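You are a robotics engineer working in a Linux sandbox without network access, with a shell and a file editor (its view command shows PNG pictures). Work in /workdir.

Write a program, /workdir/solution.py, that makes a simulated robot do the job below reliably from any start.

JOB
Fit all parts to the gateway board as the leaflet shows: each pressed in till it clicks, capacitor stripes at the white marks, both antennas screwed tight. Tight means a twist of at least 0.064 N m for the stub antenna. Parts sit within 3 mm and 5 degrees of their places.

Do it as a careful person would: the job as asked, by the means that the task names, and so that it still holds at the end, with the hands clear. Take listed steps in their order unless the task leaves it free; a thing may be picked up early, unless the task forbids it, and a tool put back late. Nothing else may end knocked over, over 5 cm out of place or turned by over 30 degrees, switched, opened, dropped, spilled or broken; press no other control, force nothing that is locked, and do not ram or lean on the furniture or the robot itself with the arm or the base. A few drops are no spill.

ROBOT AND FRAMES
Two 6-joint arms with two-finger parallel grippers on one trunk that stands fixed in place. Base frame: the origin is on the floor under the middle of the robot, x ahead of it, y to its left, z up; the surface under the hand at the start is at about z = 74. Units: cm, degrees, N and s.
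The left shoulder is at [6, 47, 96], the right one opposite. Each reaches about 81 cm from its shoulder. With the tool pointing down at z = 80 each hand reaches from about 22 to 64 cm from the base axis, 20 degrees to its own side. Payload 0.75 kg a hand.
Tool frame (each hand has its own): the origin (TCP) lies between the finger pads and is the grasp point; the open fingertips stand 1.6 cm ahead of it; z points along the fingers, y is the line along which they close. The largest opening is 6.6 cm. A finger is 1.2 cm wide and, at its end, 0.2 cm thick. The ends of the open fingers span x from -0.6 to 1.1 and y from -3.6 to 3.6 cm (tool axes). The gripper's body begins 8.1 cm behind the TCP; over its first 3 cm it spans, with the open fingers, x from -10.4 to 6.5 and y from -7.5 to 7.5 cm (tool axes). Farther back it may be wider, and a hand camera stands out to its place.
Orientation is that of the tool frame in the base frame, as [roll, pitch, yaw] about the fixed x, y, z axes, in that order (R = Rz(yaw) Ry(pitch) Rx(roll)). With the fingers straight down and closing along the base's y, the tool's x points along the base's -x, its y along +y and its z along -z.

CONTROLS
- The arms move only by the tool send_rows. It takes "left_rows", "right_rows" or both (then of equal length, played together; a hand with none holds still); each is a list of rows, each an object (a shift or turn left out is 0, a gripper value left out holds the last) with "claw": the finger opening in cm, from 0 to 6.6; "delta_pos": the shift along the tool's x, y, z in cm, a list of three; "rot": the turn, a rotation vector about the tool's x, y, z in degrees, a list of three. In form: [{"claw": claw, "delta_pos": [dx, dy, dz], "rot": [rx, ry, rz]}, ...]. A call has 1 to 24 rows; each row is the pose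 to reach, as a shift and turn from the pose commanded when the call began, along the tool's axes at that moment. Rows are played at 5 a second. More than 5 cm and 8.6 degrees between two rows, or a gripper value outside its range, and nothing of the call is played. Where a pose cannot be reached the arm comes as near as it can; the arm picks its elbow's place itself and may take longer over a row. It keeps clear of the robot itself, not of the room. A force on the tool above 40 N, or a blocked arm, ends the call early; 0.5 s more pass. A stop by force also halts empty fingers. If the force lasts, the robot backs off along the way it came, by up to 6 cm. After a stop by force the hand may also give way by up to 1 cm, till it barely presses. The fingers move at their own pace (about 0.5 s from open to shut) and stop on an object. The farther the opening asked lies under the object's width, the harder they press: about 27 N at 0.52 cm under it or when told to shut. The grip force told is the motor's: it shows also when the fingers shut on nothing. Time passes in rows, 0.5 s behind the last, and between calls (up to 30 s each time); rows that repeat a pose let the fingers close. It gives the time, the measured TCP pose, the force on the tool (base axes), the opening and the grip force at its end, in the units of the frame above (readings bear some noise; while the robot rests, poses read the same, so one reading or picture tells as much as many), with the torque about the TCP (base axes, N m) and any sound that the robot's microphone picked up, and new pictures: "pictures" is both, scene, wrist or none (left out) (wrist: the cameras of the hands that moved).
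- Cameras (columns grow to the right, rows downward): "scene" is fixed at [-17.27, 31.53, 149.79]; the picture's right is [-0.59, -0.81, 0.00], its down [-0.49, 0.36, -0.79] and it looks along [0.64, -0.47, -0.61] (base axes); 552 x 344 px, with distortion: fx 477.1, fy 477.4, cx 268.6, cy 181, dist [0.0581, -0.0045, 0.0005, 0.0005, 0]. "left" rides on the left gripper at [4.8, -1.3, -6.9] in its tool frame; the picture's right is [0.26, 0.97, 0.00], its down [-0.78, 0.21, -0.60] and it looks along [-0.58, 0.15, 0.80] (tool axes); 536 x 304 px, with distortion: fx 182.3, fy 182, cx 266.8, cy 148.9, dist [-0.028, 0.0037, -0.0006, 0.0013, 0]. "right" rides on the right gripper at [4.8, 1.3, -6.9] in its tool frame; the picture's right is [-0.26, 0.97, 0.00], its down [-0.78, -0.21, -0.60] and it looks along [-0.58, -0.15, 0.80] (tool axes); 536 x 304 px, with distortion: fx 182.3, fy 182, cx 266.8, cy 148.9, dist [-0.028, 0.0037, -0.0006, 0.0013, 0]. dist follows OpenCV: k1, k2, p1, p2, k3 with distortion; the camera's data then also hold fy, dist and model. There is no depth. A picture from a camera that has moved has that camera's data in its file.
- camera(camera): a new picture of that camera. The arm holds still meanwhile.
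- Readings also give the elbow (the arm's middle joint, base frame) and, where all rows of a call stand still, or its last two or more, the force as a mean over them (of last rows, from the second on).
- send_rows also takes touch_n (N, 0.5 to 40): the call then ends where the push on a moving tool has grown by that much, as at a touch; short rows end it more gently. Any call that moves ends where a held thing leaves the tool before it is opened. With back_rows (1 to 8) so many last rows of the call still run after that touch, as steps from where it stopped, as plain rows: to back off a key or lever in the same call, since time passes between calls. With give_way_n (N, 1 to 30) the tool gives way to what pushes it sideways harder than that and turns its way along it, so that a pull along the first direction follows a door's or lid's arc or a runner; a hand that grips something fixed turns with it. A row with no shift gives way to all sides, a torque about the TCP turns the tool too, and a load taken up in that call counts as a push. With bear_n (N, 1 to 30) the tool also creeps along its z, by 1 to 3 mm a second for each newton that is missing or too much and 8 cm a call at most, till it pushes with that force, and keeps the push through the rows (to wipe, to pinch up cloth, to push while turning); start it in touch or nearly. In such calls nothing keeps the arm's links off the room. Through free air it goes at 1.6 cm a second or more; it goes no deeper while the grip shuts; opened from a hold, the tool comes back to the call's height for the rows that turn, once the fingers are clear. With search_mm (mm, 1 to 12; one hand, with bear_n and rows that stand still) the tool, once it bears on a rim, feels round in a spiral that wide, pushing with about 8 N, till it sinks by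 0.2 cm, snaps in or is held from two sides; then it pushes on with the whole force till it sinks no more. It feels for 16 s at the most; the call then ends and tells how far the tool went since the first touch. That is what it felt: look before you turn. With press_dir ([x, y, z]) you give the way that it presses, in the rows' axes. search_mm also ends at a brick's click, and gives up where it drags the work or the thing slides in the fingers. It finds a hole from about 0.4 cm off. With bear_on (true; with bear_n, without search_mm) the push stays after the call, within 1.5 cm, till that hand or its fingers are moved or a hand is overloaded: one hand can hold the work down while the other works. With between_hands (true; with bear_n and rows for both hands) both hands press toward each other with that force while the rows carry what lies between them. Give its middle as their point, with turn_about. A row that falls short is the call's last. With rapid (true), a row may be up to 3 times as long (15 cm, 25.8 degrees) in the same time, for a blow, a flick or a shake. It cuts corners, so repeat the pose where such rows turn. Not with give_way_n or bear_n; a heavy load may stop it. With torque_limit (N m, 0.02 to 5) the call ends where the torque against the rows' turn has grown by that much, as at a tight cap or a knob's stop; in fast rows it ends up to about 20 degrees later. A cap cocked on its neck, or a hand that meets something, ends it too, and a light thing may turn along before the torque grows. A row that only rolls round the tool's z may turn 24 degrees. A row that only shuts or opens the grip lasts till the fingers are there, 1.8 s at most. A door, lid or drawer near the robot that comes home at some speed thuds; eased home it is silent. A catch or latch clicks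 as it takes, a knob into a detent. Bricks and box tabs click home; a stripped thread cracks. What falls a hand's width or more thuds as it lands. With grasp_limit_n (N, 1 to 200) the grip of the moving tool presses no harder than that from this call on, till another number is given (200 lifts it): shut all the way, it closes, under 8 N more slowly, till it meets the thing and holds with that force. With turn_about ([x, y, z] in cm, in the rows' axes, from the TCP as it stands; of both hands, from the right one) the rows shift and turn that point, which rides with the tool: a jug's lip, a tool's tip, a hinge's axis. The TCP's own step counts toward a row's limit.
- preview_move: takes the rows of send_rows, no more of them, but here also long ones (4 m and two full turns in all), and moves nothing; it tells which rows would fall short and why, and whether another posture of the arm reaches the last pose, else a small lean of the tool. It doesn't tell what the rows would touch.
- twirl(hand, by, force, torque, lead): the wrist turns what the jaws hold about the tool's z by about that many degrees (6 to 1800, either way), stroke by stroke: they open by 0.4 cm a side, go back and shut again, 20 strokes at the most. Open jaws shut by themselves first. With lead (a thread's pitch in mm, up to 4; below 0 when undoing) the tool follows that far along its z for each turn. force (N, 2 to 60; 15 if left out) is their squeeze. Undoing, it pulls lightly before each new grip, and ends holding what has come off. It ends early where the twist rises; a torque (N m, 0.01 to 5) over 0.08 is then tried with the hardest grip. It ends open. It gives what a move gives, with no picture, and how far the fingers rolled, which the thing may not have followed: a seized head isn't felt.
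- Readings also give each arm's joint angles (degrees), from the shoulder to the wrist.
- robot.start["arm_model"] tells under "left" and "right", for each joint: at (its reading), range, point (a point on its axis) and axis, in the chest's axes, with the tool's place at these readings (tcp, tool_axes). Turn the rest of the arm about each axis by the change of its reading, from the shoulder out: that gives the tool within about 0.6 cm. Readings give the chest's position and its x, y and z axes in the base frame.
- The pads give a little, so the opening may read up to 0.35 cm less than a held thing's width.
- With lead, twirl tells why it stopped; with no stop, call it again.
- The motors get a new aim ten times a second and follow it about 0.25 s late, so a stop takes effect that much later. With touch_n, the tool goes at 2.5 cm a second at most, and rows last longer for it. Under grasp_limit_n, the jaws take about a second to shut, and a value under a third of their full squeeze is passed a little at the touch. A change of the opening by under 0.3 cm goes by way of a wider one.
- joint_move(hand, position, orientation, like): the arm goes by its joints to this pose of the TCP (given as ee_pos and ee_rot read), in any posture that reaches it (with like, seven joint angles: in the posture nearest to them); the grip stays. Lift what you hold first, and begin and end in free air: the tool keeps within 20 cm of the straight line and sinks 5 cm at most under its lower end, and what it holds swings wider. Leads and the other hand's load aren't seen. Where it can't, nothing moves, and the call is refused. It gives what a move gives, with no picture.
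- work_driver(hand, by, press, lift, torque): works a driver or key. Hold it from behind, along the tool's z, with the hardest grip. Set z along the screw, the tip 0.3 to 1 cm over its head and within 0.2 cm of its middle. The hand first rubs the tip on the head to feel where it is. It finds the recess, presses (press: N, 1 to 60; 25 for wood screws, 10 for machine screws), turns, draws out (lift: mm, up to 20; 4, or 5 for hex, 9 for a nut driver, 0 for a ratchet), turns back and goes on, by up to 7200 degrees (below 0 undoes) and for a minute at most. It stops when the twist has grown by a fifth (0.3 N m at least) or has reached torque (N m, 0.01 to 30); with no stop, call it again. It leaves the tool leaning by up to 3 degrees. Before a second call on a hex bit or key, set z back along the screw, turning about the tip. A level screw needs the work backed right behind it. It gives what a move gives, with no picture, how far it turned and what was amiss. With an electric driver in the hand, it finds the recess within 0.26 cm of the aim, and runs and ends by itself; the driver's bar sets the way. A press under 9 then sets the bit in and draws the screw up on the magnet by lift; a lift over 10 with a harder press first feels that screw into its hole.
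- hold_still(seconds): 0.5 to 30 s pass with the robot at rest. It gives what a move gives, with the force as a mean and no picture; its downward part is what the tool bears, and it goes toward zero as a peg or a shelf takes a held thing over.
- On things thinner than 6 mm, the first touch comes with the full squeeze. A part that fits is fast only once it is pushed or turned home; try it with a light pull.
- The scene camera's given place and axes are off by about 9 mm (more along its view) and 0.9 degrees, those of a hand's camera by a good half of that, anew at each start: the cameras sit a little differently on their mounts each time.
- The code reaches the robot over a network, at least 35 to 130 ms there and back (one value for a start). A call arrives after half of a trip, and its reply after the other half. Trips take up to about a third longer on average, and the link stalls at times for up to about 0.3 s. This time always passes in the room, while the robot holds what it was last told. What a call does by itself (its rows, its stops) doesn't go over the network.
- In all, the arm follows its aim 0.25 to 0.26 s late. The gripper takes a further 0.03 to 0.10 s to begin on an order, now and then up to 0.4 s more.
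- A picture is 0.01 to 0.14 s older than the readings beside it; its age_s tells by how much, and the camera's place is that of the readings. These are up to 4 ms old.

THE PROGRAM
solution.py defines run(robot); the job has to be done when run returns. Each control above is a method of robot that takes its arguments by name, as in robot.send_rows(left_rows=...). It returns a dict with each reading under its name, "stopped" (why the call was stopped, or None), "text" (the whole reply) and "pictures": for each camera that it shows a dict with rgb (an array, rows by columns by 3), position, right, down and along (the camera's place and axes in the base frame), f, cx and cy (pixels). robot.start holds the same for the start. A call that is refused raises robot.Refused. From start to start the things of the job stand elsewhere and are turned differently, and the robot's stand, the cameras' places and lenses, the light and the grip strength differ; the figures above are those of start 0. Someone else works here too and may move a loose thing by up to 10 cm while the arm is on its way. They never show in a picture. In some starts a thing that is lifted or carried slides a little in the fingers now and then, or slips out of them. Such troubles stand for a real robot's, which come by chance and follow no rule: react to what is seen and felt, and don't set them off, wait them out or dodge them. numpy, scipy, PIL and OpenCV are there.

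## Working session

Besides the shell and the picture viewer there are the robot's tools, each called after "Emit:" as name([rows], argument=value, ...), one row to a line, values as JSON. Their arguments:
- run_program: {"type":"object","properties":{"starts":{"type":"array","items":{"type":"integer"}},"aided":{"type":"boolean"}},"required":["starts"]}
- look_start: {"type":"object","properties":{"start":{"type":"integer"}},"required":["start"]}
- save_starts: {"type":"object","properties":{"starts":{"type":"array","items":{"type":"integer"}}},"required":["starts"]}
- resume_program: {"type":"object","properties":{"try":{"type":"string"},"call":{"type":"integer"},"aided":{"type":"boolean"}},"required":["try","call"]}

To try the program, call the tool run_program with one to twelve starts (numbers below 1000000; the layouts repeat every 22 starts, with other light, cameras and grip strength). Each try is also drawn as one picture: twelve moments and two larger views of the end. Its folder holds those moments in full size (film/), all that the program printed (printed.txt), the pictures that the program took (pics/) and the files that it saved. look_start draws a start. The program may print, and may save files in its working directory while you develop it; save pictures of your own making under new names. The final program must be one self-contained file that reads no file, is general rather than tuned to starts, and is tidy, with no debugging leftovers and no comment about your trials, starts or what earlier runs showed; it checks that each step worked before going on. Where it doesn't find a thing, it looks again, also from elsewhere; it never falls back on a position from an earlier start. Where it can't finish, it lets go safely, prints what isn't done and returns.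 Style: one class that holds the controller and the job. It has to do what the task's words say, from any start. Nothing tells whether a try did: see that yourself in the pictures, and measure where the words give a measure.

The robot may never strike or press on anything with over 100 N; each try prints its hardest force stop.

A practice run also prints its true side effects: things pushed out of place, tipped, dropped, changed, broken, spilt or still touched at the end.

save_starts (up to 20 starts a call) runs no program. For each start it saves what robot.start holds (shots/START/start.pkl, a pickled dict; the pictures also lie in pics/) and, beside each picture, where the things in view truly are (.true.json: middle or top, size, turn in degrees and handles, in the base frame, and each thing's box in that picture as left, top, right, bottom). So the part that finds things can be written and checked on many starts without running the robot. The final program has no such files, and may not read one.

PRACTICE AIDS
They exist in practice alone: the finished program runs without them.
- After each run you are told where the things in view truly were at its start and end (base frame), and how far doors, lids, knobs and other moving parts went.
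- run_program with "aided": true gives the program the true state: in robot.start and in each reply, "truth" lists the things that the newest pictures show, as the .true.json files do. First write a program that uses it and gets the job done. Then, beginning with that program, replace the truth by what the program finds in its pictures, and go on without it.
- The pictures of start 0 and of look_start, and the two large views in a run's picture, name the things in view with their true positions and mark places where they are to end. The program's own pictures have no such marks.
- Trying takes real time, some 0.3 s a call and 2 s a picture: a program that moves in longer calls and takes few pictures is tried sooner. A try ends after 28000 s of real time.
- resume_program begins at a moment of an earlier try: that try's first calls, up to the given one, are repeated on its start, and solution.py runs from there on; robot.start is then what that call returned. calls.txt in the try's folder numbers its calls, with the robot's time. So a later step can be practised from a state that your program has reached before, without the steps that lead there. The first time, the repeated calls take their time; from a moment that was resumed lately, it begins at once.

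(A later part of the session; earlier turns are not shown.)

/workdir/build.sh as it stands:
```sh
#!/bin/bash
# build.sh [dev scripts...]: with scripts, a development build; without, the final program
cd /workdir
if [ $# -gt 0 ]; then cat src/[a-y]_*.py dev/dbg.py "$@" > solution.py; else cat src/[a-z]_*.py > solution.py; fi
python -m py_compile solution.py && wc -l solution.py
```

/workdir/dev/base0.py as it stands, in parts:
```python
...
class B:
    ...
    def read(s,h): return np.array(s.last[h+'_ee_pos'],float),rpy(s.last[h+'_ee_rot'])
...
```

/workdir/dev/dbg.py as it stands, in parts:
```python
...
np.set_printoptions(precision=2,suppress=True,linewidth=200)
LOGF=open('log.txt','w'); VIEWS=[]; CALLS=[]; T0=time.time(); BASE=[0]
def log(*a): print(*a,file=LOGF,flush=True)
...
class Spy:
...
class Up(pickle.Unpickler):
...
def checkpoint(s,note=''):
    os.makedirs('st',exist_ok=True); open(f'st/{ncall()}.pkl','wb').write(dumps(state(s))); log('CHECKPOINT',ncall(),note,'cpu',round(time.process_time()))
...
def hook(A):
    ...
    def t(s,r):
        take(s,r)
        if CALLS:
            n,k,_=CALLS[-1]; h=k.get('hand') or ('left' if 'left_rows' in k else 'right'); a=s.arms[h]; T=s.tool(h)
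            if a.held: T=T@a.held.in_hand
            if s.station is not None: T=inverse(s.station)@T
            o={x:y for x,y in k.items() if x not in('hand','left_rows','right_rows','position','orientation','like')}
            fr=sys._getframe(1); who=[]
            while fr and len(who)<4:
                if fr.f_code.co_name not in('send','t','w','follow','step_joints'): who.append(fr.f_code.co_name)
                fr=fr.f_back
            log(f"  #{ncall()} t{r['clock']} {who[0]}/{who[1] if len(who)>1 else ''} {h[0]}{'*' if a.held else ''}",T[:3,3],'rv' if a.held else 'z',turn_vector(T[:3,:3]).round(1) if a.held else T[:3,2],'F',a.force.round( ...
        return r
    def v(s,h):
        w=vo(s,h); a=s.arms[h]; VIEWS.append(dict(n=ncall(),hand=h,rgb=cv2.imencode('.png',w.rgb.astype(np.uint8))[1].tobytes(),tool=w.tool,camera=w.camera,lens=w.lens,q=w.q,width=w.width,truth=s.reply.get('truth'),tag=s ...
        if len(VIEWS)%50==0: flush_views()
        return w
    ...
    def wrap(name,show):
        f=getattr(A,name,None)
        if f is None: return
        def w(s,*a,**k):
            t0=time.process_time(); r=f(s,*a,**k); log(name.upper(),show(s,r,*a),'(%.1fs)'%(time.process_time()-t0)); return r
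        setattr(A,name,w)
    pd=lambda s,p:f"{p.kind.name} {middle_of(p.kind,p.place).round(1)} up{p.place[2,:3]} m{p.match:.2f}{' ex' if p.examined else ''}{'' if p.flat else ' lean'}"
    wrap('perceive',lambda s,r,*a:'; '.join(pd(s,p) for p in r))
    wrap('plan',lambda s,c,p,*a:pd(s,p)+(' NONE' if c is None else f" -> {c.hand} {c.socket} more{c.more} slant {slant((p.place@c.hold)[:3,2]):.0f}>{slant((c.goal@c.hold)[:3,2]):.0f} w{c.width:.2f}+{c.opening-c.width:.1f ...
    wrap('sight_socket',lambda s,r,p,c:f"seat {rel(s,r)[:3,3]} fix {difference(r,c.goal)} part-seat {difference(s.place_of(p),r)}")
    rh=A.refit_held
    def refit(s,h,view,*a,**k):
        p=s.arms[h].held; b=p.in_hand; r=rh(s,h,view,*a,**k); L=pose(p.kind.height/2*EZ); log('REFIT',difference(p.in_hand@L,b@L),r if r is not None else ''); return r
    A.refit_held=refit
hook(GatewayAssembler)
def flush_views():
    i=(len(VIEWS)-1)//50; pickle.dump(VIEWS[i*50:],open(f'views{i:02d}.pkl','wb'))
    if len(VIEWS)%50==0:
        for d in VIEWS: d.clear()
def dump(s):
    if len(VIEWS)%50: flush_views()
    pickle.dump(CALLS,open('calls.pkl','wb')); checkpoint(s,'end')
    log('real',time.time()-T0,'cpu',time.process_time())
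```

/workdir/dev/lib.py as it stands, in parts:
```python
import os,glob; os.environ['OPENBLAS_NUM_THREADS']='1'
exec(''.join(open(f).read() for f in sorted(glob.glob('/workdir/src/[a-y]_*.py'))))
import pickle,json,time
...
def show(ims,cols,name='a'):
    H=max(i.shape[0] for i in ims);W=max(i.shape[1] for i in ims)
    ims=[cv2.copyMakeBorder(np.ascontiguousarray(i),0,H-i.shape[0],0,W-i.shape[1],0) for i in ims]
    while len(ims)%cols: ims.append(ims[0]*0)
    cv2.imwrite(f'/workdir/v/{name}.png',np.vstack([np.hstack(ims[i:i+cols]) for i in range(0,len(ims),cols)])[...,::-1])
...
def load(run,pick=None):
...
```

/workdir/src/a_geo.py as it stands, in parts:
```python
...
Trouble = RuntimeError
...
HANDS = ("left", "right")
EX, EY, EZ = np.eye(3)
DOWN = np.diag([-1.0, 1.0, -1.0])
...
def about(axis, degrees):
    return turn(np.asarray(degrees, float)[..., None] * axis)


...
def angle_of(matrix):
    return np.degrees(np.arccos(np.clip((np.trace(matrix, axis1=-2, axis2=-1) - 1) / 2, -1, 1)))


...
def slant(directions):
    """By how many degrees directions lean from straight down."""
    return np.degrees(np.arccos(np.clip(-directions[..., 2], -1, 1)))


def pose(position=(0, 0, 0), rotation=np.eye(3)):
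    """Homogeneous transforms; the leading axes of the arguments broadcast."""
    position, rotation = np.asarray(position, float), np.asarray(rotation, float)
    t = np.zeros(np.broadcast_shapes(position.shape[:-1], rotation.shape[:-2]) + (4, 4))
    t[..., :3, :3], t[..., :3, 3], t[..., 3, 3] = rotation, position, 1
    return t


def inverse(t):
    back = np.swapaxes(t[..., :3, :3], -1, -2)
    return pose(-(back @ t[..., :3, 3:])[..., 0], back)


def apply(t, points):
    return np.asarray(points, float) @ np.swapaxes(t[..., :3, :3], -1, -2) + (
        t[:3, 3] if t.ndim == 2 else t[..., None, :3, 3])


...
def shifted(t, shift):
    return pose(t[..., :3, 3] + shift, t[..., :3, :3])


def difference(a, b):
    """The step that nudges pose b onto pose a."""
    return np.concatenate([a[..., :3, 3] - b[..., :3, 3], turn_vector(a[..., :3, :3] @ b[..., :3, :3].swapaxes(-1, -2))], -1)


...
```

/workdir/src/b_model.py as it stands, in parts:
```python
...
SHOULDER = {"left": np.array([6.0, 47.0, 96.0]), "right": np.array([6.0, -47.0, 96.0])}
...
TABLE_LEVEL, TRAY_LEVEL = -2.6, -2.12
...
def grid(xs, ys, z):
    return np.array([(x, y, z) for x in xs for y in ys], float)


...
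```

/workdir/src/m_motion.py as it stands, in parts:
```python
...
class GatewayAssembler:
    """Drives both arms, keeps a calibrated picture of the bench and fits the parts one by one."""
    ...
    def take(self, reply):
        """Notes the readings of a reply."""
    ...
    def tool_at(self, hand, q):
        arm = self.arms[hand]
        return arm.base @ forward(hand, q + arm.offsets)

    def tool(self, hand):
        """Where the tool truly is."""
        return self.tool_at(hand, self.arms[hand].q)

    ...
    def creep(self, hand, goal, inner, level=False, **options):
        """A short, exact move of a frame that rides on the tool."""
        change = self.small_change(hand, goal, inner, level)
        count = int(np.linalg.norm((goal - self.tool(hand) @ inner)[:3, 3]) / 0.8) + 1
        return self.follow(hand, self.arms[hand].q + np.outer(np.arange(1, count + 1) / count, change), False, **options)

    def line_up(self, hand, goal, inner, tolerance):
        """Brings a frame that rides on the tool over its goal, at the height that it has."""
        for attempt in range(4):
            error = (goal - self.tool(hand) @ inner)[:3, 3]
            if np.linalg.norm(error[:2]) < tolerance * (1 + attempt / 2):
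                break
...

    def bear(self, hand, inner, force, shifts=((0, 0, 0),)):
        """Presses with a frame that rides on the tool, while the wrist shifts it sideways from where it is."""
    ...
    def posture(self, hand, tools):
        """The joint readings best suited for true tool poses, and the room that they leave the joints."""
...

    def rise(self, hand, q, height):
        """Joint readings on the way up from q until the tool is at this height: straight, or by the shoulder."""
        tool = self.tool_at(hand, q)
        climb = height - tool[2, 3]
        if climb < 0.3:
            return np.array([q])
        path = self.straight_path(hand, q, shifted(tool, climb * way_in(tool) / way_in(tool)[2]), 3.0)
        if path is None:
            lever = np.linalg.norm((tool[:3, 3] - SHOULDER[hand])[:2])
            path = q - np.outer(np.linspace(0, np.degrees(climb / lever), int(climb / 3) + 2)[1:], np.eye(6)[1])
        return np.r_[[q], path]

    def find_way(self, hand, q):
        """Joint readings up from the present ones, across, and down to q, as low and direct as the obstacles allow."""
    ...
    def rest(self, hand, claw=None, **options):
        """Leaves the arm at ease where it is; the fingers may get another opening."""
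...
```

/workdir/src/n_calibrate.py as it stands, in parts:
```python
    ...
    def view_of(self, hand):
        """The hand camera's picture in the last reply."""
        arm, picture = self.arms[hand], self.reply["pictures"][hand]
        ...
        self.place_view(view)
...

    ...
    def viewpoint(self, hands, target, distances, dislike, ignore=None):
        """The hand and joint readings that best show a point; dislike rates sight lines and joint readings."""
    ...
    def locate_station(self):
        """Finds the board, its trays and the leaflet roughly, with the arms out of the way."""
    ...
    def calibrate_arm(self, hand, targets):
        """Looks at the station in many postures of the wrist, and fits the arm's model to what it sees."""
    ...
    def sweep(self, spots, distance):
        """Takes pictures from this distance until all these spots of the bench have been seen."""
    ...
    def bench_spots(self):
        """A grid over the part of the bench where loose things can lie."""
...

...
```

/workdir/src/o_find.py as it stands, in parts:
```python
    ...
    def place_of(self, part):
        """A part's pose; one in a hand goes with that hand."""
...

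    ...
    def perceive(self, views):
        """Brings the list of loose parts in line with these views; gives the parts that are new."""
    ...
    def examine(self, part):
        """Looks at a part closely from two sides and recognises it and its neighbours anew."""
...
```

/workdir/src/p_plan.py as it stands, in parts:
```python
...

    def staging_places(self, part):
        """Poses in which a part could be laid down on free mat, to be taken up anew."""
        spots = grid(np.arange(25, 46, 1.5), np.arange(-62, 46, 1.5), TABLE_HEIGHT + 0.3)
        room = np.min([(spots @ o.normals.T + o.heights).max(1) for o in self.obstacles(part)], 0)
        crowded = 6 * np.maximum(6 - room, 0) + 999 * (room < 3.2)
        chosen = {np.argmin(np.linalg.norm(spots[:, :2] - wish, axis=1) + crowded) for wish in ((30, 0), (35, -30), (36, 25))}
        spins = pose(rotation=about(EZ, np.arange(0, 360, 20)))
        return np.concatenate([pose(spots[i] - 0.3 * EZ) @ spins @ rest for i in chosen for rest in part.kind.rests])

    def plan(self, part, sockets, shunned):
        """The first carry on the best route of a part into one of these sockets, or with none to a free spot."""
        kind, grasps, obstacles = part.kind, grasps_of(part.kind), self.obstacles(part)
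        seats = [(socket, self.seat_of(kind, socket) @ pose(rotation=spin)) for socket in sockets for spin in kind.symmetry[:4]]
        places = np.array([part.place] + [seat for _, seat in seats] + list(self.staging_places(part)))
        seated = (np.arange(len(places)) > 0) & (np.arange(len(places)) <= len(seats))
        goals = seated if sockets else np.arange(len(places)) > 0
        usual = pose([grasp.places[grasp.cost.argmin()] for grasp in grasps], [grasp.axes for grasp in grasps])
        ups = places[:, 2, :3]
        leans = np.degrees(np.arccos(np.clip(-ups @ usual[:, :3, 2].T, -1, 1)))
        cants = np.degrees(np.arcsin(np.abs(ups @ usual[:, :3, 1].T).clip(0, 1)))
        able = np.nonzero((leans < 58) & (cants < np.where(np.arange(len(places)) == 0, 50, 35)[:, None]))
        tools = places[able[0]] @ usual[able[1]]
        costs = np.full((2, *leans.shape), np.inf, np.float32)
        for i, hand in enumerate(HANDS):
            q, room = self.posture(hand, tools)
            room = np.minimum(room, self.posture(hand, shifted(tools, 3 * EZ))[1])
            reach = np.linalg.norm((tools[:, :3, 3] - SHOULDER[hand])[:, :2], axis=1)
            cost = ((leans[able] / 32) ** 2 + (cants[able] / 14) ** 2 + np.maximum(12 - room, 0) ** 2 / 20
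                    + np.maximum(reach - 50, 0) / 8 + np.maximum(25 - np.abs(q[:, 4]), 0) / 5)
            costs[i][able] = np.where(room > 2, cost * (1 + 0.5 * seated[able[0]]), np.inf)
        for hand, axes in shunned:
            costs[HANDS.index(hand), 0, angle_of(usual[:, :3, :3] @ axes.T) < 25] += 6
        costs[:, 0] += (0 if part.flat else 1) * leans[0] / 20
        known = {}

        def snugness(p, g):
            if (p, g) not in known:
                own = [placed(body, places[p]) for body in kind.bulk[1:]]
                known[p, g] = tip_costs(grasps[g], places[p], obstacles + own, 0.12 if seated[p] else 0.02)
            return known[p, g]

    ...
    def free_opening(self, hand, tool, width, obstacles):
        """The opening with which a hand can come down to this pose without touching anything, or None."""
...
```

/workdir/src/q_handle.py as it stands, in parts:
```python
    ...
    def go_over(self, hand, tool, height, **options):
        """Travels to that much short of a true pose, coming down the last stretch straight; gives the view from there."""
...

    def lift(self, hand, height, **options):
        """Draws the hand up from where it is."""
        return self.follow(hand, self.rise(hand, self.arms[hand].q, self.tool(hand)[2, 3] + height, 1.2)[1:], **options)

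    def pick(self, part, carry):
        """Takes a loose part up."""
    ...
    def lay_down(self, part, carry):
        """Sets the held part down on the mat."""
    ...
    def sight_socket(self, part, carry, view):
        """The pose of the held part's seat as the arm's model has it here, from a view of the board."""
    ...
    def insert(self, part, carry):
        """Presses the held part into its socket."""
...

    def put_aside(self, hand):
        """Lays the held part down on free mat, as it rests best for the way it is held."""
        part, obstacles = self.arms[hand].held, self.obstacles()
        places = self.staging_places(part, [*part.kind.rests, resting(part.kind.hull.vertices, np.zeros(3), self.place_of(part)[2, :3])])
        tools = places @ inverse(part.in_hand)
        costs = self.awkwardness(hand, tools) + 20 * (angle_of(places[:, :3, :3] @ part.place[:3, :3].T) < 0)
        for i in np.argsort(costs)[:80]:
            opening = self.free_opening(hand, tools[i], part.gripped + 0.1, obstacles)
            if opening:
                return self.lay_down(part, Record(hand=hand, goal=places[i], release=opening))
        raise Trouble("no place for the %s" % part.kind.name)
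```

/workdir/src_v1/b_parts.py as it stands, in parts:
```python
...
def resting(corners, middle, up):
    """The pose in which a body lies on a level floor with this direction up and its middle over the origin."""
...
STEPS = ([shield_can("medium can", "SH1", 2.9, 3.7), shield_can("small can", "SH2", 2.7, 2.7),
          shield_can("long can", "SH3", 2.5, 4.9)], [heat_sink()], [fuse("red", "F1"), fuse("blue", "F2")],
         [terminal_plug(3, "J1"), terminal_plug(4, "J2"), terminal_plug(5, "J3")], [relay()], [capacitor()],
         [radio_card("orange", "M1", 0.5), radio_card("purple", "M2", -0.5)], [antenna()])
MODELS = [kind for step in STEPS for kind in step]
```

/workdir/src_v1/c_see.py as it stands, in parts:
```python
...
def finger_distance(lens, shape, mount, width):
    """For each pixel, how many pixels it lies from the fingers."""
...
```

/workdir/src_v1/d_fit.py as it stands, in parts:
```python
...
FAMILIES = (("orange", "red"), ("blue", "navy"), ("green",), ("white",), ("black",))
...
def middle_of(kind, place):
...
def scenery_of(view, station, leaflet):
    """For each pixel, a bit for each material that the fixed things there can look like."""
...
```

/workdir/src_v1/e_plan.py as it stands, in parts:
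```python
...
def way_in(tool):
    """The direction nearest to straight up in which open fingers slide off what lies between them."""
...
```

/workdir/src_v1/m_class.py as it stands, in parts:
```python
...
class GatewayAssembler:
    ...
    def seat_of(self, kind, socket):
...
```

```bash
cd /workdir; cat > dev/ed.py <<'E'
def sub(p,a,b,n=1):
    p='/workdir/'+(p if '/' in p else 'src/'+p+'.py'); s=open(p).read(); assert a in s,(p,a[:80]); open(p,'w').write(s.replace(a,b) if n==0 else s.replace(a,b,n))
def method(p,name,new):
    import re
    p='/workdir/src/'+p+'.py'; s=open(p).read(); m=re.search(r'^( *)def '+name+r'\(',s,re.M); ind=m.group(1)
    e=re.search(r'\n\n+(?= {0,%d}\S)'%len(ind),s[m.start():]); end=m.start()+e.start() if e else len(s.rstrip('\n'))
    open(p,'w').write(s[:m.start()]+new.strip('\n')+s[end:] if new.strip() else s[:m.start()]+s[end:].lstrip('\n'))
E
python - <<'E'
import sys; sys.path.insert(0,'dev')
from ed import *
P='p_plan'
sub(P,"def staging_places(self, part):","def staging_places(self, part, rests):")
sub(P,"for i in chosen for rest in part.kind.rests])","for rest in rests for i in chosen])")
sub(P,"list(self.staging_places(part)))","list(self.staging_places(part, kind.rests)))")
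sub(P,'''    def plan(self''','''    def awkwardness(self, hand, tools):
        """How ill true tool poses suit an arm for fine work; infinite where it cannot do it."""
        q, room = self.posture(hand, tools)
        room = np.minimum(room, self.posture(hand, shifted(tools, 3 * EZ))[1])
        reach = np.linalg.norm((tools[:, :3, 3] - SHOULDER[hand])[:, :2], axis=1)
        cants = np.degrees(np.arcsin(np.abs(tools[:, 2, 1]).clip(0, 1)))
        cost = ((slant(tools[:, :3, 2]) / 32) ** 2 + (cants / 14) ** 2 + np.maximum(12 - room, 0) ** 2 / 20
                + np.maximum(reach - 50, 0) / 8 + np.maximum(25 - np.abs(q[:, 4]), 0) / 5)
        return np.where(room > 2, cost, np.inf)

    def plan(self''')
s=open('src/p_plan.py').read(); a=s.index("            q, room = self.posture(hand, tools)\n            room = np.minimum"); b=s.index("        for hand, axes in shunned:")
open('src/p_plan.py','w').write(s[:a]+"            costs[i][able] = self.awkwardness(hand, tools) * (1 + 0.5 * seated[able[0]])\n"+s[b:])
sub(P,'''        for hand, axes in shunned:
            costs[HANDS.index(hand), 0, angle_of(usual[:, :3, :3] @ axes.T) < 25] += 6
''','''        for setback in self.setbacks_at(part):
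            if setback.hand:
                costs[HANDS.index(setback.hand), 0, angle_of((part.place @ usual)[:, :3, :3] @ setback.axes.T) < 25] += 4
''')
sub(P,"def plan(self, part, sockets, shunned):","def plan(self, part, sockets):")
method('q_handle','put_aside','''
    def put_aside(self, hand):
        """Lays the held part down on free mat: on one of its sides if the hand can, else as it is held."""
        part, obstacles = self.arms[hand].held, self.obstacles()
        as_held = resting(part.kind.hull.vertices, np.zeros(3), self.place_of(part)[2, :3])
        for rests in (part.kind.rests, [as_held]):
            places = self.staging_places(part, rests)
            tools = places @ inverse(part.in_hand)
            for i in np.argsort(self.awkwardness(hand, tools))[:60]:
                opening = self.free_opening(hand, tools[i], part.gripped + 0.1, obstacles)
                if opening:
                    return self.lay_down(part, Record(hand=hand, goal=places[i], release=opening))
        raise Trouble("no place for the %s" % part.kind.name)
''')
sub('m_motion','def rise(self, hand, q, height):','def rise(self, hand, q, height, stride=3.0):')
sub('m_motion','way_in(tool)[2]), 3.0)','way_in(tool)[2]), stride)')
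sub('m_motion','        if climb < 0.3:\n            return np.array([q])','        if climb < 0.05:\n            return np.array([q])')
sub('q_handle',"self.tool(hand)[2, 3] + height, 1.2)[1:], **options)","self.tool(hand)[2, 3] + max(height, 0.1), 1.2)[1:], **options)")
E
cat > src/s_job.py <<'E'
    # ------------------------------------------------------------ the job

    def free_sockets(self, kind):
        used = [part.socket for part in self.parts if part.state == "seated"]
        return [socket for socket in kind.sockets if socket not in used]

    def setbacks_at(self, part):
        """What has gone wrong before with a part at this one's place."""
        middle = middle_of(part.kind, part.place)
        return [setback for setback in self.setbacks if np.linalg.norm(setback.point - middle) < 1.5]

    def prepare(self):
        """Finds the station, calibrates both arms on it and looks over the bench."""
        self.locate_station()
        self.calibrate_arm("right", [(0, 0, 1.5), (0, -3, 1.5), (0, 4, 1.5), (0, -8, 1.5), (-3, 8, 1.5), (3, -3, 1.5),
                                     (-3, 0, 1.5), (3, 8, 1.5)])
        self.calibrate_arm("left", [(0, 14, 1), (0, 12, 1), (0, 10, 1), (0, 14, 1), (2, 20, 0), (2, 30, 0)])
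        self.perceive(self.sweep(self.bench_spots(), 28))

    def next_part(self, kinds):
        """The most promising loose part of one of these kinds, or else one that may turn out to be such."""
        colours = [colour for family in FAMILIES for kind in kinds if kind.colour in family for colour in family]
        loose = [part for part in self.parts if part.state == "loose" and len(self.setbacks_at(part)) < 6]
        likely = [part for part in loose if any(part.kind is kind for kind in kinds)]
        likely = likely or [part for part in loose if part.kind.colour in colours and not part.examined]
        return min(likely, key=lambda part: len(self.setbacks_at(part)) - part.examined / 2 - part.match / 4, default=None)

    def search(self, thorough):
        """Looks for missing parts: near where one has vanished, or else over the whole bench."""
        spots = self.bench_spots()
        if self.vacated:
            spots = spots[np.linalg.norm(spots - self.vacated.pop(), axis=1) < 12]
        elif thorough:
            for part in self.parts:
                part.examined = False
        self.perceive(self.sweep(spots, 21))

    def advance(self, part):
        """Takes a loose part one stage on: a close look at it, a carry to a better place, or into its socket."""
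        setback = Record(point=middle_of(part.kind, part.place), hand=None)
        self.setbacks.append(setback)
        if not part.examined:
            if any(found.examined for found in self.examine(part)):
                self.setbacks.pop()
            return
        carry = self.plan(part, self.free_sockets(part.kind)[:1])
        if carry is None:
            part.examined = False
            raise Trouble("no way to grasp the %s" % part.kind.name)
        setback.hand, setback.axes = carry.hand, (part.place @ carry.hold)[:3, :3]
        self.pick(part, carry)
        if carry.socket is None:
            self.lay_down(part, carry)
        elif part.kind.name == "antenna":
            self.screw_on(part, carry)
        else:
            self.insert(part, carry)

    def recover(self):
        """After trouble: eases the arms, lifts them clear and lays down what they hold."""
        for hand, arm in self.arms.items():
            for _ in range(3):
                try:
                    if arm.held or not arm.in_step:
                        self.rest(hand)
                        self.lift(hand, 2.5)
                    if arm.held:
                        self.put_aside(hand)
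                    break
                except (Trouble, self.robot.Refused) as trouble:
                    self.note(trouble)

    def note(self, trouble):
        print("At %.0f s: %s." % (self.reply["clock"], trouble))

    def fit_step(self, kinds):
        """Does one step of the leaflet, as far as it can be done."""
        sweeps = 0
        for _ in range(15 + 12 * sum(len(kind.sockets) for kind in kinds)):
            wanted = [kind for kind in kinds if self.free_sockets(kind)]
            part = self.next_part(wanted)
            sweeps += not part and not self.vacated
            if not wanted or sweeps > 2:
                return
            try:
                self.advance(part) if part else self.search(sweeps > 1)
            except (Trouble, self.robot.Refused) as trouble:
                self.note(trouble)
                self.recover()
E
cat > dev/x7.py <<'E'
def run(robot):
    s=GatewayAssembler(Spy(robot))
    try:
        s.prepare()
        for step in STEPS[2:-1]+STEPS[:2]: s.fit_step(step)
    except Exception: log(traceback.format_exc())
    dump(s)
E
python - <<'E'
import sys; sys.path.insert(0,'dev')
from ed import *
D='dev/dbg.py'
sub(D,"not in('send','t','w','follow','step_joints')","not in('send','t','w','follow','moved','refit','adv')")
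sub(D,"'orientation','like')}","'orientation','like','pictures')}")
sub(D,"tag=sys._getframe(2).f_code.co_name+'/'+sys._getframe(3).f_code.co_name","tag='/'.join(f.name for f in traceback.extract_stack()[-2:-9:-1] if f.name not in('send','follow','w','adv'))")
sub(D,"lambda s,r,p,c:f","lambda s,r,p,c,v:f")
sub(D,"log('REFIT',difference(p.in_hand@L,b@L),r if r is not None else '')","log('REFIT',r,'taken' if p.in_hand is not b else '')")
sub(D,"    A.refit_held=refit\n","""    A.refit_held=refit
    def note(s,t): log('TROUBLE',t)
    A.note=note
    ad=A.advance
    def adv(s,p):
        checkpoint(s,pd(s,p))
        if s.reply['clock']>LIMIT[0]: raise Exception('time limit')
        return ad(s,p)
    A.advance=adv
    wrap('feel_in',lambda s,r,p,h,seat,d:f"{p.kind.name} {r} off {difference(s.place_of(p),seat)} depth {d:.2f}")
    wrap('press_home',lambda s,r,p,h,seat:f"{p.kind.name} {r} off {difference(s.place_of(p),seat)}")
    wrap('search',lambda s,r,*a:a)
""")
sub(D,"BASE=[0]","BASE=[0]; LIMIT=[2400]")
sub(D,"log('real',time.time()-T0,'cpu',time.process_time())","log('real',time.time()-T0,'cpu',time.process_time(),'mem',__import__('resource').getrusage(0).ru_maxrss//1000); print('seated',[p.socket for p in s.parts if p.state=='seated'])")
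E
./build.sh dev/x7.py
cat > dev/fake.py <<'E'
from lib import *
class Up(pickle.Unpickler):
    def persistent_load(s,n): return [k for k in MODELS if k.name==n][0]
def state(run,n):
    s=GatewayAssembler.__new__(GatewayAssembler); vars(s).update(Up(open(f'/workdir/runs/{run}/st/{n}.pkl','rb')).load())
    for a in s.arms.values(): a.in_step=True
    if not hasattr(s,'setbacks'): s.setbacks=[]
    return s
def views(run,lo=0,hi=1e9):
    import io
    for f in sorted(glob.glob(f'/workdir/runs/{run}/views*.pkl')):
        for d in pickle.load(open(f,'rb')):
            if d and lo<=d['n']<=hi:
                v=Record(**d); v.rgb=cv2.imdecode(np.frombuffer(v.rgb,np.uint8),1).astype(np.float32); v.parts=Up(io.BytesIO(v.parts)).load(); yield v
def full(v):
    v.finger_distance=finger_distance(v.lens,v.rgb.shape,v.mount,round(v.width,1)); v.scenery=scenery_of(v,v.station,v.leaflet); return v
E
cat > dev/t54.py <<'E'
from fake import *
s=state('014_start9',42); rng=s.rng; B=s.bench_spots(); bad=0; t0=time.process_time(); H=[]
for i in range(80):
    spin=rng.uniform(-20,20,2)
    try: h,q=s.viewpoint(HANDS,B[rng.integers(len(B))],(12.5,16) if i%2 else (28,32),lambda si,q:.6*np.abs(slant(si)-25)+si[:,:2]@spin)
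    except Trouble: print('noview'); continue
    try: up,c,d=s.find_way(h,q); H.append((len(c),c[0][4]*c[-1][4]<0))
    except Trouble: bad+=1; print(h,s.arms[h].q,q,s.tool(h)[:3,3],s.tool_at(h,q)[:3,3])
    s.arms[h].q=q
print(bad,time.process_time()-t0,np.mean(H,0))
E
cd dev; python t54.py
```

```text
2191 solution.py
0 1.4762828349999997 [2. 0.]
```

```bash
cd /workdir; cat > dev/x8.py <<'E'
def quick(s):
    s.locate_station()
    s.calibrate_arm("right", [(0, 0, 1.5), (0, -3, 1.5), (0, 4, 1.5), (0, -8, 1.5), (-3, 8, 1.5), (3, -3, 1.5),(-3, 0, 1.5), (3, 8, 1.5)])
def run(robot):
    s=GatewayAssembler(Spy(robot)); log(os.getcwd()); h='right'; a=s.arms[h]; K=MODELS[-1]
    try:
        quick(s)
        s.perceive(s.sweep(apply(s.station,grid((-8,-4,0),(-39,-35,-31),-1)),22))
        c=apply(s.station,(-4.4,-34.85,TRAY_LEVEL))
        s.parts=[p for p in s.parts if np.linalg.norm((middle_of(p.kind,p.place)-c)[:2])>2.5]
        p=Record(kind=K,place=pose(c),flat=True,match=1,state='loose',examined=False); s.parts.append(p)
        vp=s.viewpoint; s.viewpoint=lambda hands,*x:vp(['right'],*x)
        s.examine(p); p=[p for p in s.parts if p.kind is K][0]
        checkpoint(s)
        p.place=pose(p.place[:3,3]); hold=pose([0,0,4.6],about(EZ,0)@DOWN)
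        cy=Record(hand=h,hold=hold,width=1.0,opening=3,release=3,goal=s.seat_of(K,'ANT2'),socket='ANT2')
        s.pick(p,cy)
        v=s.go_over(h,shifted(cy.goal,.3*EZ)@inverse(p.in_hand),1.5)
        seat=s.sight_socket(p,cy,v); v=s.creep(h,shifted(seat,.8*EZ),p.in_hand,look=True); seat=s.sight_socket(p,cy,v); s.line_up(h,seat,p.in_hand,.05)
        s.creep(h,seat,p.in_hand,look=True)
        s.creep(h,shifted(seat,-.4*EZ),p.in_hand,look=True)
        for r in (0,.1,.2):
            off=(s.place_of(p)-seat)[:3,3]; s.bear(h,p.in_hand,-4*EZ,np.r_[about(EZ,np.arange(0,361,45) if r else [])@(r*EX),[[0,0,0]]]-off*(1,1,0))
        s.rest(h,look=True); checkpoint(s,'on jack'); a.held=None
        for i in range(7):
            r=s.robot.twirl(hand=h,by=270,lead=0.7); s.take(r); log(r['text'])
            s.take(s.robot.send_rows(right_rows=[{}],pictures='wrist')); s.view_of(h)
    except Exception: log(traceback.format_exc())
    dump(s)
E
./build.sh dev/x8.py
```

```text
2213 solution.py
```

Emit:
run_program(starts=[1,9], aided=true)

```text
start 1: the program ran to its end; ended at 212 s after 47 calls; force stops 0; side effects: none; picture: runs/017_start1/film.png
truly, at the start (base frame, cm): medium shield can middle [49.6, 20.3, 74.6], turned -151.0 degrees; small shield can middle [44.0, -75.7, 75.0], turned 128.0 degrees; long shield can middle [60.8, 3.9, 74.9], turned 37.0 degrees; heat sink middle [67.7, -52.5, 75.0], turned -16.0 degrees; heat sink middle [49.5, 3.3, 75.5], turned -75.0 degrees; blade fuse middle [30.9, -31.5, 74.2], turned 113.0 degrees; blade fuse middle [35.8, -38.5, 74.2], turned -142.0 degrees; three-way terminal plug middle [33.3, -64.0, 75.2], turned -55.0 degrees; four-way terminal plug middle [55.7, 18.9, 75.2], turned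 -78.0 degrees; five-way terminal plug middle [63.0, -42.1, 75.2], turned -118.0 degrees; plug-in relay middle [53.7, -3.9, 76.2], turned 158.0 degrees; plug-in relay middle [46.7, -47.5, 75.2], turned 90.0 degrees; plug-in relay middle [62.1, -6.4, 75.7], turned -148.0 degrees; capacitor middle [51.3, -52.6, 76.2], turned 26.0 degrees; capacitor middle [30.6, -51.6, 75.1], turned 127.0 degrees; radio card middle [50.7, -59.5, 75.1], turned -103.0 degrees
truly, at the end (base frame, cm): medium shield can middle [49.6, 20.3, 74.6], turned -151.0 degrees; small shield can middle [44.0, -75.7, 75.0], turned 128.0 degrees; long shield can middle [60.8, 3.9, 74.9], turned 37.0 degrees; heat sink middle [67.7, -52.5, 75.0], turned -16.0 degrees; heat sink middle [49.5, 3.3, 75.5], turned -75.0 degrees; blade fuse middle [30.9, -31.5, 74.2], turned 113.0 degrees; blade fuse middle [35.8, -38.5, 74.2], turned -142.0 degrees; four-way terminal plug middle [55.7, 18.9, 75.2], turned -78.0 degrees; five-way terminal plug middle [63.0, -42.1, 75.2], turned -118.0 degrees; plug-in relay middle [53.7, -3.9, 76.2], turned 158.0 degrees; plug-in relay middle [46.7, -47.5, 75.2], turned 90.0 degrees; plug-in relay middle [62.1, -6.4, 75.7], turned -148.0 degrees; capacitor middle [51.3, -52.6, 76.2], turned 26.0 degrees; capacitor middle [30.6, -51.6, 75.1], turned 127.0 degrees; radio card middle [50.7, -59.5, 75.1], turned -103.0 degrees; radio card middle [26.7, 1.4, 74.6], turned -70.0 degrees
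seated []

start 9: the program ran to its end; ended at 251 s after 52 calls; force stops 0; side effects: gate antenna is still touched; picture: runs/017_start9/film.png
truly, at the start (base frame, cm): medium shield can middle [34.1, 17.4, 74.6], turned 127.0 degrees; small shield can middle [29.5, -60.9, 74.6], turned 38.0 degrees; long shield can middle [64.3, -24.9, 74.6], turned 66.0 degrees; heat sink middle [65.0, -37.6, 75.0], turned 2.0 degrees; heat sink middle [52.7, 18.6, 75.5], turned 87.0 degrees; blade fuse middle [62.1, -17.7, 74.2], turned -81.0 degrees; blade fuse middle [25.9, -17.7, 74.2], turned -78.0 degrees; three-way terminal plug middle [33.8, -25.0, 75.2], turned 34.0 degrees; four-way terminal plug middle [52.3, -1.8, 75.7], turned -30.0 degrees; five-way terminal plug middle [30.9, -42.7, 75.2], turned 28.0 degrees; plug-in relay middle [37.2, -1.1, 75.2], turned -67.0 degrees; plug-in relay middle [75.4, -48.0, 75.7], turned 8.0 degrees; plug-in relay middle [33.8, -1.8, 75.7], turned -79.0 degrees; capacitor middle [58.8, -40.6, 75.1], turned 166.0 degrees; capacitor middle [27.9, -29.7, 75.1], turned 62.0 degrees; radio card middle [52.8, -55.8, 75.1], turned -123.0 degrees
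truly, at the end (base frame, cm): medium shield can middle [34.1, 17.4, 74.6], turned 127.0 degrees; small shield can middle [29.5, -60.9, 74.6], turned 38.0 degrees; long shield can middle [64.3, -24.9, 74.6], turned 66.0 degrees; heat sink middle [65.0, -37.6, 75.0], turned 2.0 degrees; heat sink middle [52.7, 18.6, 75.5], turned 87.0 degrees; blade fuse middle [62.1, -17.7, 74.2], turned -81.0 degrees; blade fuse middle [25.9, -17.7, 74.2], turned -78.0 degrees; three-way terminal plug middle [33.8, -25.0, 75.2], turned 34.0 degrees; four-way terminal plug middle [52.3, -1.8, 75.7], turned -30.0 degrees; five-way terminal plug middle [30.9, -42.7, 75.2], turned 28.0 degrees; plug-in relay middle [37.2, -1.1, 75.2], turned -67.0 degrees; plug-in relay middle [75.4, -48.0, 75.7], turned 8.0 degrees; plug-in relay middle [33.8, -1.8, 75.7], turned -79.0 degrees; capacitor middle [58.8, -40.6, 75.1], turned 166.0 degrees; capacitor middle [27.9, -29.7, 75.1], turned 62.0 degrees; radio card middle [52.8, -55.8, 75.1], turned -123.0 degrees
seated []
```

```bash
cd /workdir; for r in 017_start1 017_start9; do head -1 runs/$r/log.txt; awk '/CHECKPOINT/{f=1} f' runs/$r/log.txt | grep -v -E '^(left_|chest|clock|right_(ee|grip|finger|elbow|wrist)|truth)' | cut -c1-330 | head -52; done
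```

```text
/workdir/runs/017_start1
CHECKPOINT 17  cpu 12
  #18 t57.4 travel/go_over r [ -4.57 -35.02   4.95] z [ 0. -0. -1.] F [2. 0. 3.] w 6.6 0.0  
  #19 t58.8 rest/pick r [ -4.64 -34.98   4.87] z [-0. -0. -1.] F [ 2. -3. -1.] w 3.0 0.1  
  #20 t60.0 creep/pick r [ -4.48 -34.89   3.44] z [ 0.01 -0.   -1.  ] F [ 2. -0.  3.] w 3.0 0.1  
  #21 t61.2 creep/pick r [ -4.53 -34.9    2.37] z [ 0.01 -0.   -1.  ] F [ 2. -1.  4.] w 3.0 0.1  
  #22 t62.1 rest/pick r [ -4.59 -34.9    2.36] z [ 0.01 -0.   -1.  ] F [-2.  0. -0.] w 0.99 29.3  
  #23 t63.5 lift/pick r* [ -4.73 -34.78   0.5 ] rv [-0.  -0.4  0.2] F [-1.  0. -6.] w 0.99 29.0  
REFIT (np.float64(0.81), np.float64(0.88), array([ 0.02, -0.01,  0.  , -0.26, -0.77, -0.02])) taken
  #24 t66.1 travel/go_over r* [  5.8  -11.54   2.75] rv [0.1 0.2 0.2] F [-2.  1.  3.] w 0.99 28.7  
REFIT (np.float64(0.27), np.float64(0.29), array([ 0.01,  0.01, -0.  ,  0.13, -0.3 , -0.  ])) 
SIGHT_SOCKET seat [  5.95 -11.91   0.89] fix [ 0.02 -0.01 -0.01 -0.04 -0.02  0.01] part-seat [-0.15  0.37  1.86  0.18  0.19  0.15] (0.1s)
  #25 t67.4 creep/run r* [  6.1  -11.87   1.75] rv [-0.3 -0.1  0.3] F [2. 0. 4.] w 0.99 29.3  
REFIT (np.float64(0.24), np.float64(0.26), array([ 0.02,  0.01, -0.01,  0.17, -0.25,  0.  ])) 
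SIGHT_SOCKET seat [  5.95 -11.92   0.94] fix [ 0.02 -0.02  0.04 -0.03  0.05 -0.08] part-seat [ 0.15  0.05  0.82 -0.22 -0.15  0.37] (0.1s)
  #26 t68.4 creep/line_up r* [  5.84 -11.96   1.76] rv [-0.3  0.5  0.1] F [-2.  1. -1.] w 0.99 29.5  
  #27 t69.2 creep/line_up r* [  5.96 -11.96   1.74] rv [-0.3  0.2 -0.1] F [ 2. -1. -1.] w 0.99 29.1  
  #28 t70.2 creep/run r* [  6.11 -11.95   1.  ] rv [-0.3 -0.3 -0.1] F [ 2. -0.  4.] w 0.99 29.0  
  #29 t71.2 creep/run r* [  6.07 -11.94   0.65] rv [-0.2 -0.  -0.2] F [-5. -0.  3.] w 0.99 29.5  
  #30 t72.3 bear/run r* [  5.98 -11.97   0.47] rv [-0.3  0.2 -0.2] F [5. 0. 4.] w 0.99 28.5  
  #31 t75.1 bear/run r* [  6.   -11.99   0.44] rv [-0.3  0.1 -0.5] F [6. 0. 8.] w 0.99 29.6  
  #32 t77.9 bear/run r* [  5.99 -11.99   0.43] rv [-0.2 -0.  -0.8] F [ 3. -0.  8.] w 1.0 29.4  
  #33 t78.8 rest/run r* [  5.99 -11.98   0.44] rv [-0.2 -0.  -0.8] F [ 5.  1. -1.] w 1.0 29.0  
CHECKPOINT 33 on jack cpu 12
  #34 t104.5 run/<module> r [  6.19 -12.05   4.96] z [-0.    0.03 -1.  ] F [6. 1. 0.] w 1.01 15.3 {'by': 270, 'lead': 0.7} fingers rolled: 143.0 | strokes: 5 | stopped: the arm has no room for the strokes
right_ft_torque: [-0.18, 0.14, 0.11]
right_joint angles: [4.9, 36.3, 0.0, 83.9, 2.7, 59.9, 175.3]
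fingers rolled: 143.0
strokes: 5
stopped: the arm has no room for the strokes
  #35 t105.3 run/<module> r [  6.17 -12.06   4.97] z [-0.01  0.03 -1.  ] F [1. 1. 0.] w 1.0 27.6  
  #36 t133.8 run/<module> r [  6.05 -12.1    4.94] z [-0.01  0.05 -1.  ] F [6. 4. 2.] w 1.04 12.9 {'by': 270, 'lead': 0.7} fingers rolled: 3.0 | strokes: 3 | stopped: the arm has no room for the strokes
right_ft_torque: [-0.17, 0.08, -0.05]
right_joint angles: [4.4, 36.2, 0.0, 84.1, 4.0, 60.1, 175.3]
fingers rolled: 3.0
strokes: 3
stopped: the arm has no room for the strokes
  #37 t134.6 run/<module> r [  6.05 -12.1    4.94] z [-0.01  0.05 -1.  ] F [6. 4. 1.] w 1.01 27.0  
  #38 t199.0 run/<module> r [  5.75 -14.49   3.83] z [-0.01  0.03 -1.  ] F [5. 0. 0.] w 0.03 3.0 {'by': 270, 'lead': 0.7} fingers rolled: 1.0 | strokes: 1 | stopped: the grip shut on nothing
right_mean force: [5.24, 0.43, 0.01]
right_ft_torque: [-0.01, 0.08, -0.04]
right_joint angles: [1.8, 36.8, 0.0, 85.5, 3.2, 58.6, -51.3]
fingers rolled: 1.0
strokes: 1
stopped: the grip shut on nothing
  #39 t199.8 run/<module> r [  5.74 -14.5    3.83] z [-0.01  0.03 -1.  ] F [ 5.  1. -0.] w 0.03 3.2  
  #40 t202.1 run/<module> r [  5.73 -14.5    3.82] z [-0.02  0.04 -1.  ] F [ 4.  1. -0.] w 0.03 3.0 {'by': 270, 'lead': 0.7} fingers rolled: 0.0 | strokes: 0 | stopped: the jaws are shut, and hold nothing
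right_mean force: [3.93, 0.6, -0.13]
right_ft_torque: [0.0, 0.09, -0.05]
right_joint angles: [1.8, 36.8, 0.0, 85.5, 3.2, 58.6, -51.3]
fingers rolled: 0.0
strokes: 0
stopped: the jaws are shut, and hold nothing
/workdir/runs/017_start9
CHECKPOINT 20  cpu 11
  #21 t55.9 travel/go_over r [ -3.96 -33.98   8.25] z [-0.09 -0.04 -1.  ] F [10. -2. -4.] w 6.59 0.1  
  #22 t59.1 travel/go_over r [ -4.76 -35.     4.91] z [-0. -0. -1.] F [ 1. -1.  3.] w 6.59 0.1  
  #23 t60.5 rest/pick r [ -4.82 -34.94   4.91] z [-0.  0. -1.] F [-1.  0. -0.] w 3.01 0.0  
  #24 t61.7 creep/pick r [ -4.7  -34.78   3.4 ] z [ 0.    0.01 -1.  ] F [ 2. -0.  4.] w 3.01 0.0  
  #25 t62.6 creep/line_up r [ -4.68 -34.91   3.4 ] z [ 0.01  0.   -1.  ] F [-2.  0. -0.] w 3.01 0.1  
  #26 t63.8 creep/pick r [ -4.59 -34.86   2.54] z [ 0.01  0.01 -1.  ] F [-0.  1.  4.] w 3.01 0.0  
  #27 t64.7 creep/line_up r [ -4.75 -34.82   2.54] z [-0.    0.01 -1.  ] F [-1.  1.  0.] w 3.01 0.1  
  #28 t65.5 rest/pick r [ -4.78 -34.81   2.54] z [-0.    0.01 -1.  ] F [-1. -1.  0.] w 1.0 23.0  
  #29 t66.9 lift/pick r* [ -4.82 -34.8    0.91] rv [ 0.5 -0.1  0.5] F [ 0. -0. -6.] w 1.0 23.1  
REFIT (np.float64(0.62), np.float64(0.69), array([ 0.06,  0.  ,  0.03, -0.66, -0.17, -0.01])) taken
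  #30 t69.5 travel/go_over r* [  5.62 -11.67   2.51] rv [0.3 0.3 0.3] F [-5. -1.  2.] w 1.0 23.1  
REFIT (np.float64(0.31), np.float64(0.3), array([ 0.  ,  0.  , -0.01, -0.1 ,  0.11,  0.  ])) 
SIGHT_SOCKET seat [  5.84 -11.93   0.76] fix [-0.09 -0.03 -0.14  0.06 -0.06  0.09] part-seat [-0.21  0.27  1.74  0.2   0.35  0.24] (0.1s)
  #31 t70.6 creep/run r* [  5.7  -11.93   1.42] rv [-0.3  0.2  0.1] F [-3. -0.  3.] w 1.0 23.2  
REFIT (np.float64(0.13), np.float64(0.14), array([-0.03,  0.01, -0.04,  0.11,  0.41, -0.01])) 
SIGHT_SOCKET seat [  5.86 -11.99   0.78] fix [-0.07 -0.09 -0.12 -0.08 -0.06 -0.01] part-seat [-0.15  0.06  0.64 -0.25  0.27  0.09] (0.1s)
  #32 t71.6 creep/line_up r* [  5.83 -11.93   1.4 ] rv [-0.3 -0.1 -0. ] F [-3.  0. -1.] w 1.0 23.1  
  #33 t72.6 creep/run r* [  6.03 -11.89   1.24] rv [-0.3 -0.5  0. ] F [-8. -1.  7.] w 1.0 22.5  
  #34 t73.6 creep/run r* [  6.41 -11.87   1.16] rv [-0.2 -1.4 -0. ] F [-2. -0. 11.] w 1.01 23.2  
  #35 t74.7 bear/run r* [  5.93 -11.94   1.19] rv [-0.3 -0.3  0. ] F [-5. -1.  8.] w 1.01 22.7  
  #36 t77.5 bear/run r* [  5.83 -12.08   0.59] rv [-0.4  0.  -0.2] F [10.  2.  5.] w 1.01 22.9  
  #37 t80.3 bear/run r* [  5.83 -12.05   0.56] rv [-0.   0.1 -0.5] F [-1.  0. 10.] w 1.01 23.4  
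  #38 t81.2 rest/run r* [  5.82 -12.05   0.59] rv [-0.   0.1 -0.5] F [-2. -1.  1.] w 1.01 22.7  
CHECKPOINT 38 on jack cpu 12
  #39 t141.7 run/<module> r [  6.03 -12.01   2.54] z [-0.01  0.02 -1.  ] F [2. 0. 2.] w 6.61 0.1 {'by': 270, 'lead': 0.7} fingers rolled: 48.0 | strokes: 3
right_mean force: [1.97, 0.01, 2.3]
right_ft_torque: [0.05, 0.13, 0.11]
right_joint angles: [10.4, 38.9, 0.0, 84.3, 4.3, 55.1, 153.8]
fingers rolled: 48.0
strokes: 3
  #40 t142.5 run/<module> r [  6.01 -12.02   2.53] z [-0.01  0.03 -1.  ] F [1. 0. 2.] w 6.61 0.0  
  #41 t235.5 run/<module> r [  7.2  -12.1    1.59] z [ 0.01  0.03 -1.  ] F [7. 1. 1.] w 3.77 23.1 {'by': 270, 'lead': 0.7} fingers rolled: 82.0 | strokes: 3 | stopped: the grip shut on nothing
right_mean force: [7.07, 0.58, 0.8]
right_ft_torque: [0.02, -0.35, -0.1]
right_joint angles: [10.0, 41.2, 0.0, 82.0, 4.7, 54.1, 97.9]
fingers rolled: 82.0
strokes: 3
stopped: the grip shut on nothing
  #42 t236.3 run/<module> r [  7.2  -12.1    1.59] z [ 0.01  0.03 -1.  ] F [ 5.  0. -0.] w 3.77 22.9  
  #43 t238.5 run/<module> r [  7.2  -12.1    1.59] z [ 0.01  0.03 -1.  ] F [7. 1. 0.] w 3.8 14.1 {'by': 270, 'lead': 0.7} fingers rolled: 0.0 | strokes: 0 | stopped: the jaws are shut, and hold nothing
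right_mean force: [6.54, 0.9, 0.34]
right_ft_torque: [0.02, -0.1, -0.1]
right_joint angles: [10.0, 41.2, 0.0, 82.0, 4.7, 54.1, 97.9]
fingers rolled: 0.0
strokes: 0
stopped: the jaws are shut, and hold nothing
  #44 t239.3 run/<module> r [  7.2  -12.1    1.59] z [ 0.01  0.03 -1.  ] F [ 8.  1. -0.] w 3.78 23.0  
  #45 t241.4 run/<module> r [  7.2  -12.1    1.59] z [ 0.01  0.03 -1.  ] F [7. 1. 0.] w 3.76 14.6 {'by': 270, 'lead': 0.7} fingers rolled: 0.0 | strokes: 0 | stopped: the jaws are shut, and hold nothing
right_mean force: [7.3, 0.86, 0.22]
right_ft_torque: [-0.02, -0.09, -0.13]
right_joint angles: [10.0, 41.2, 0.0, 82.1, 4.7, 54.1, 97.9]
```

```bash
cd /workdir/dev; cat > t55.py <<'E'
from fake import *
import sys
run=sys.argv[1]; ns=[int(x) for x in sys.argv[2].split(',')]; ims=[]
for v in views(run):
    if v.n in ns:
        im=big(v.rgb[10:250,130:450],2); cv2.putText(im,f'{v.n} {v.tag[:30]}',(4,16),0,.55,(255,255,0),2); ims.append(im)
show(ims,3)
E
python t55.py 017_start1 23,25,33,35,37,39; cp ../v/a.png ../v/b.png; python t55.py 017_start9 29,31,34,38,40,42
```

```text
(no output)
```

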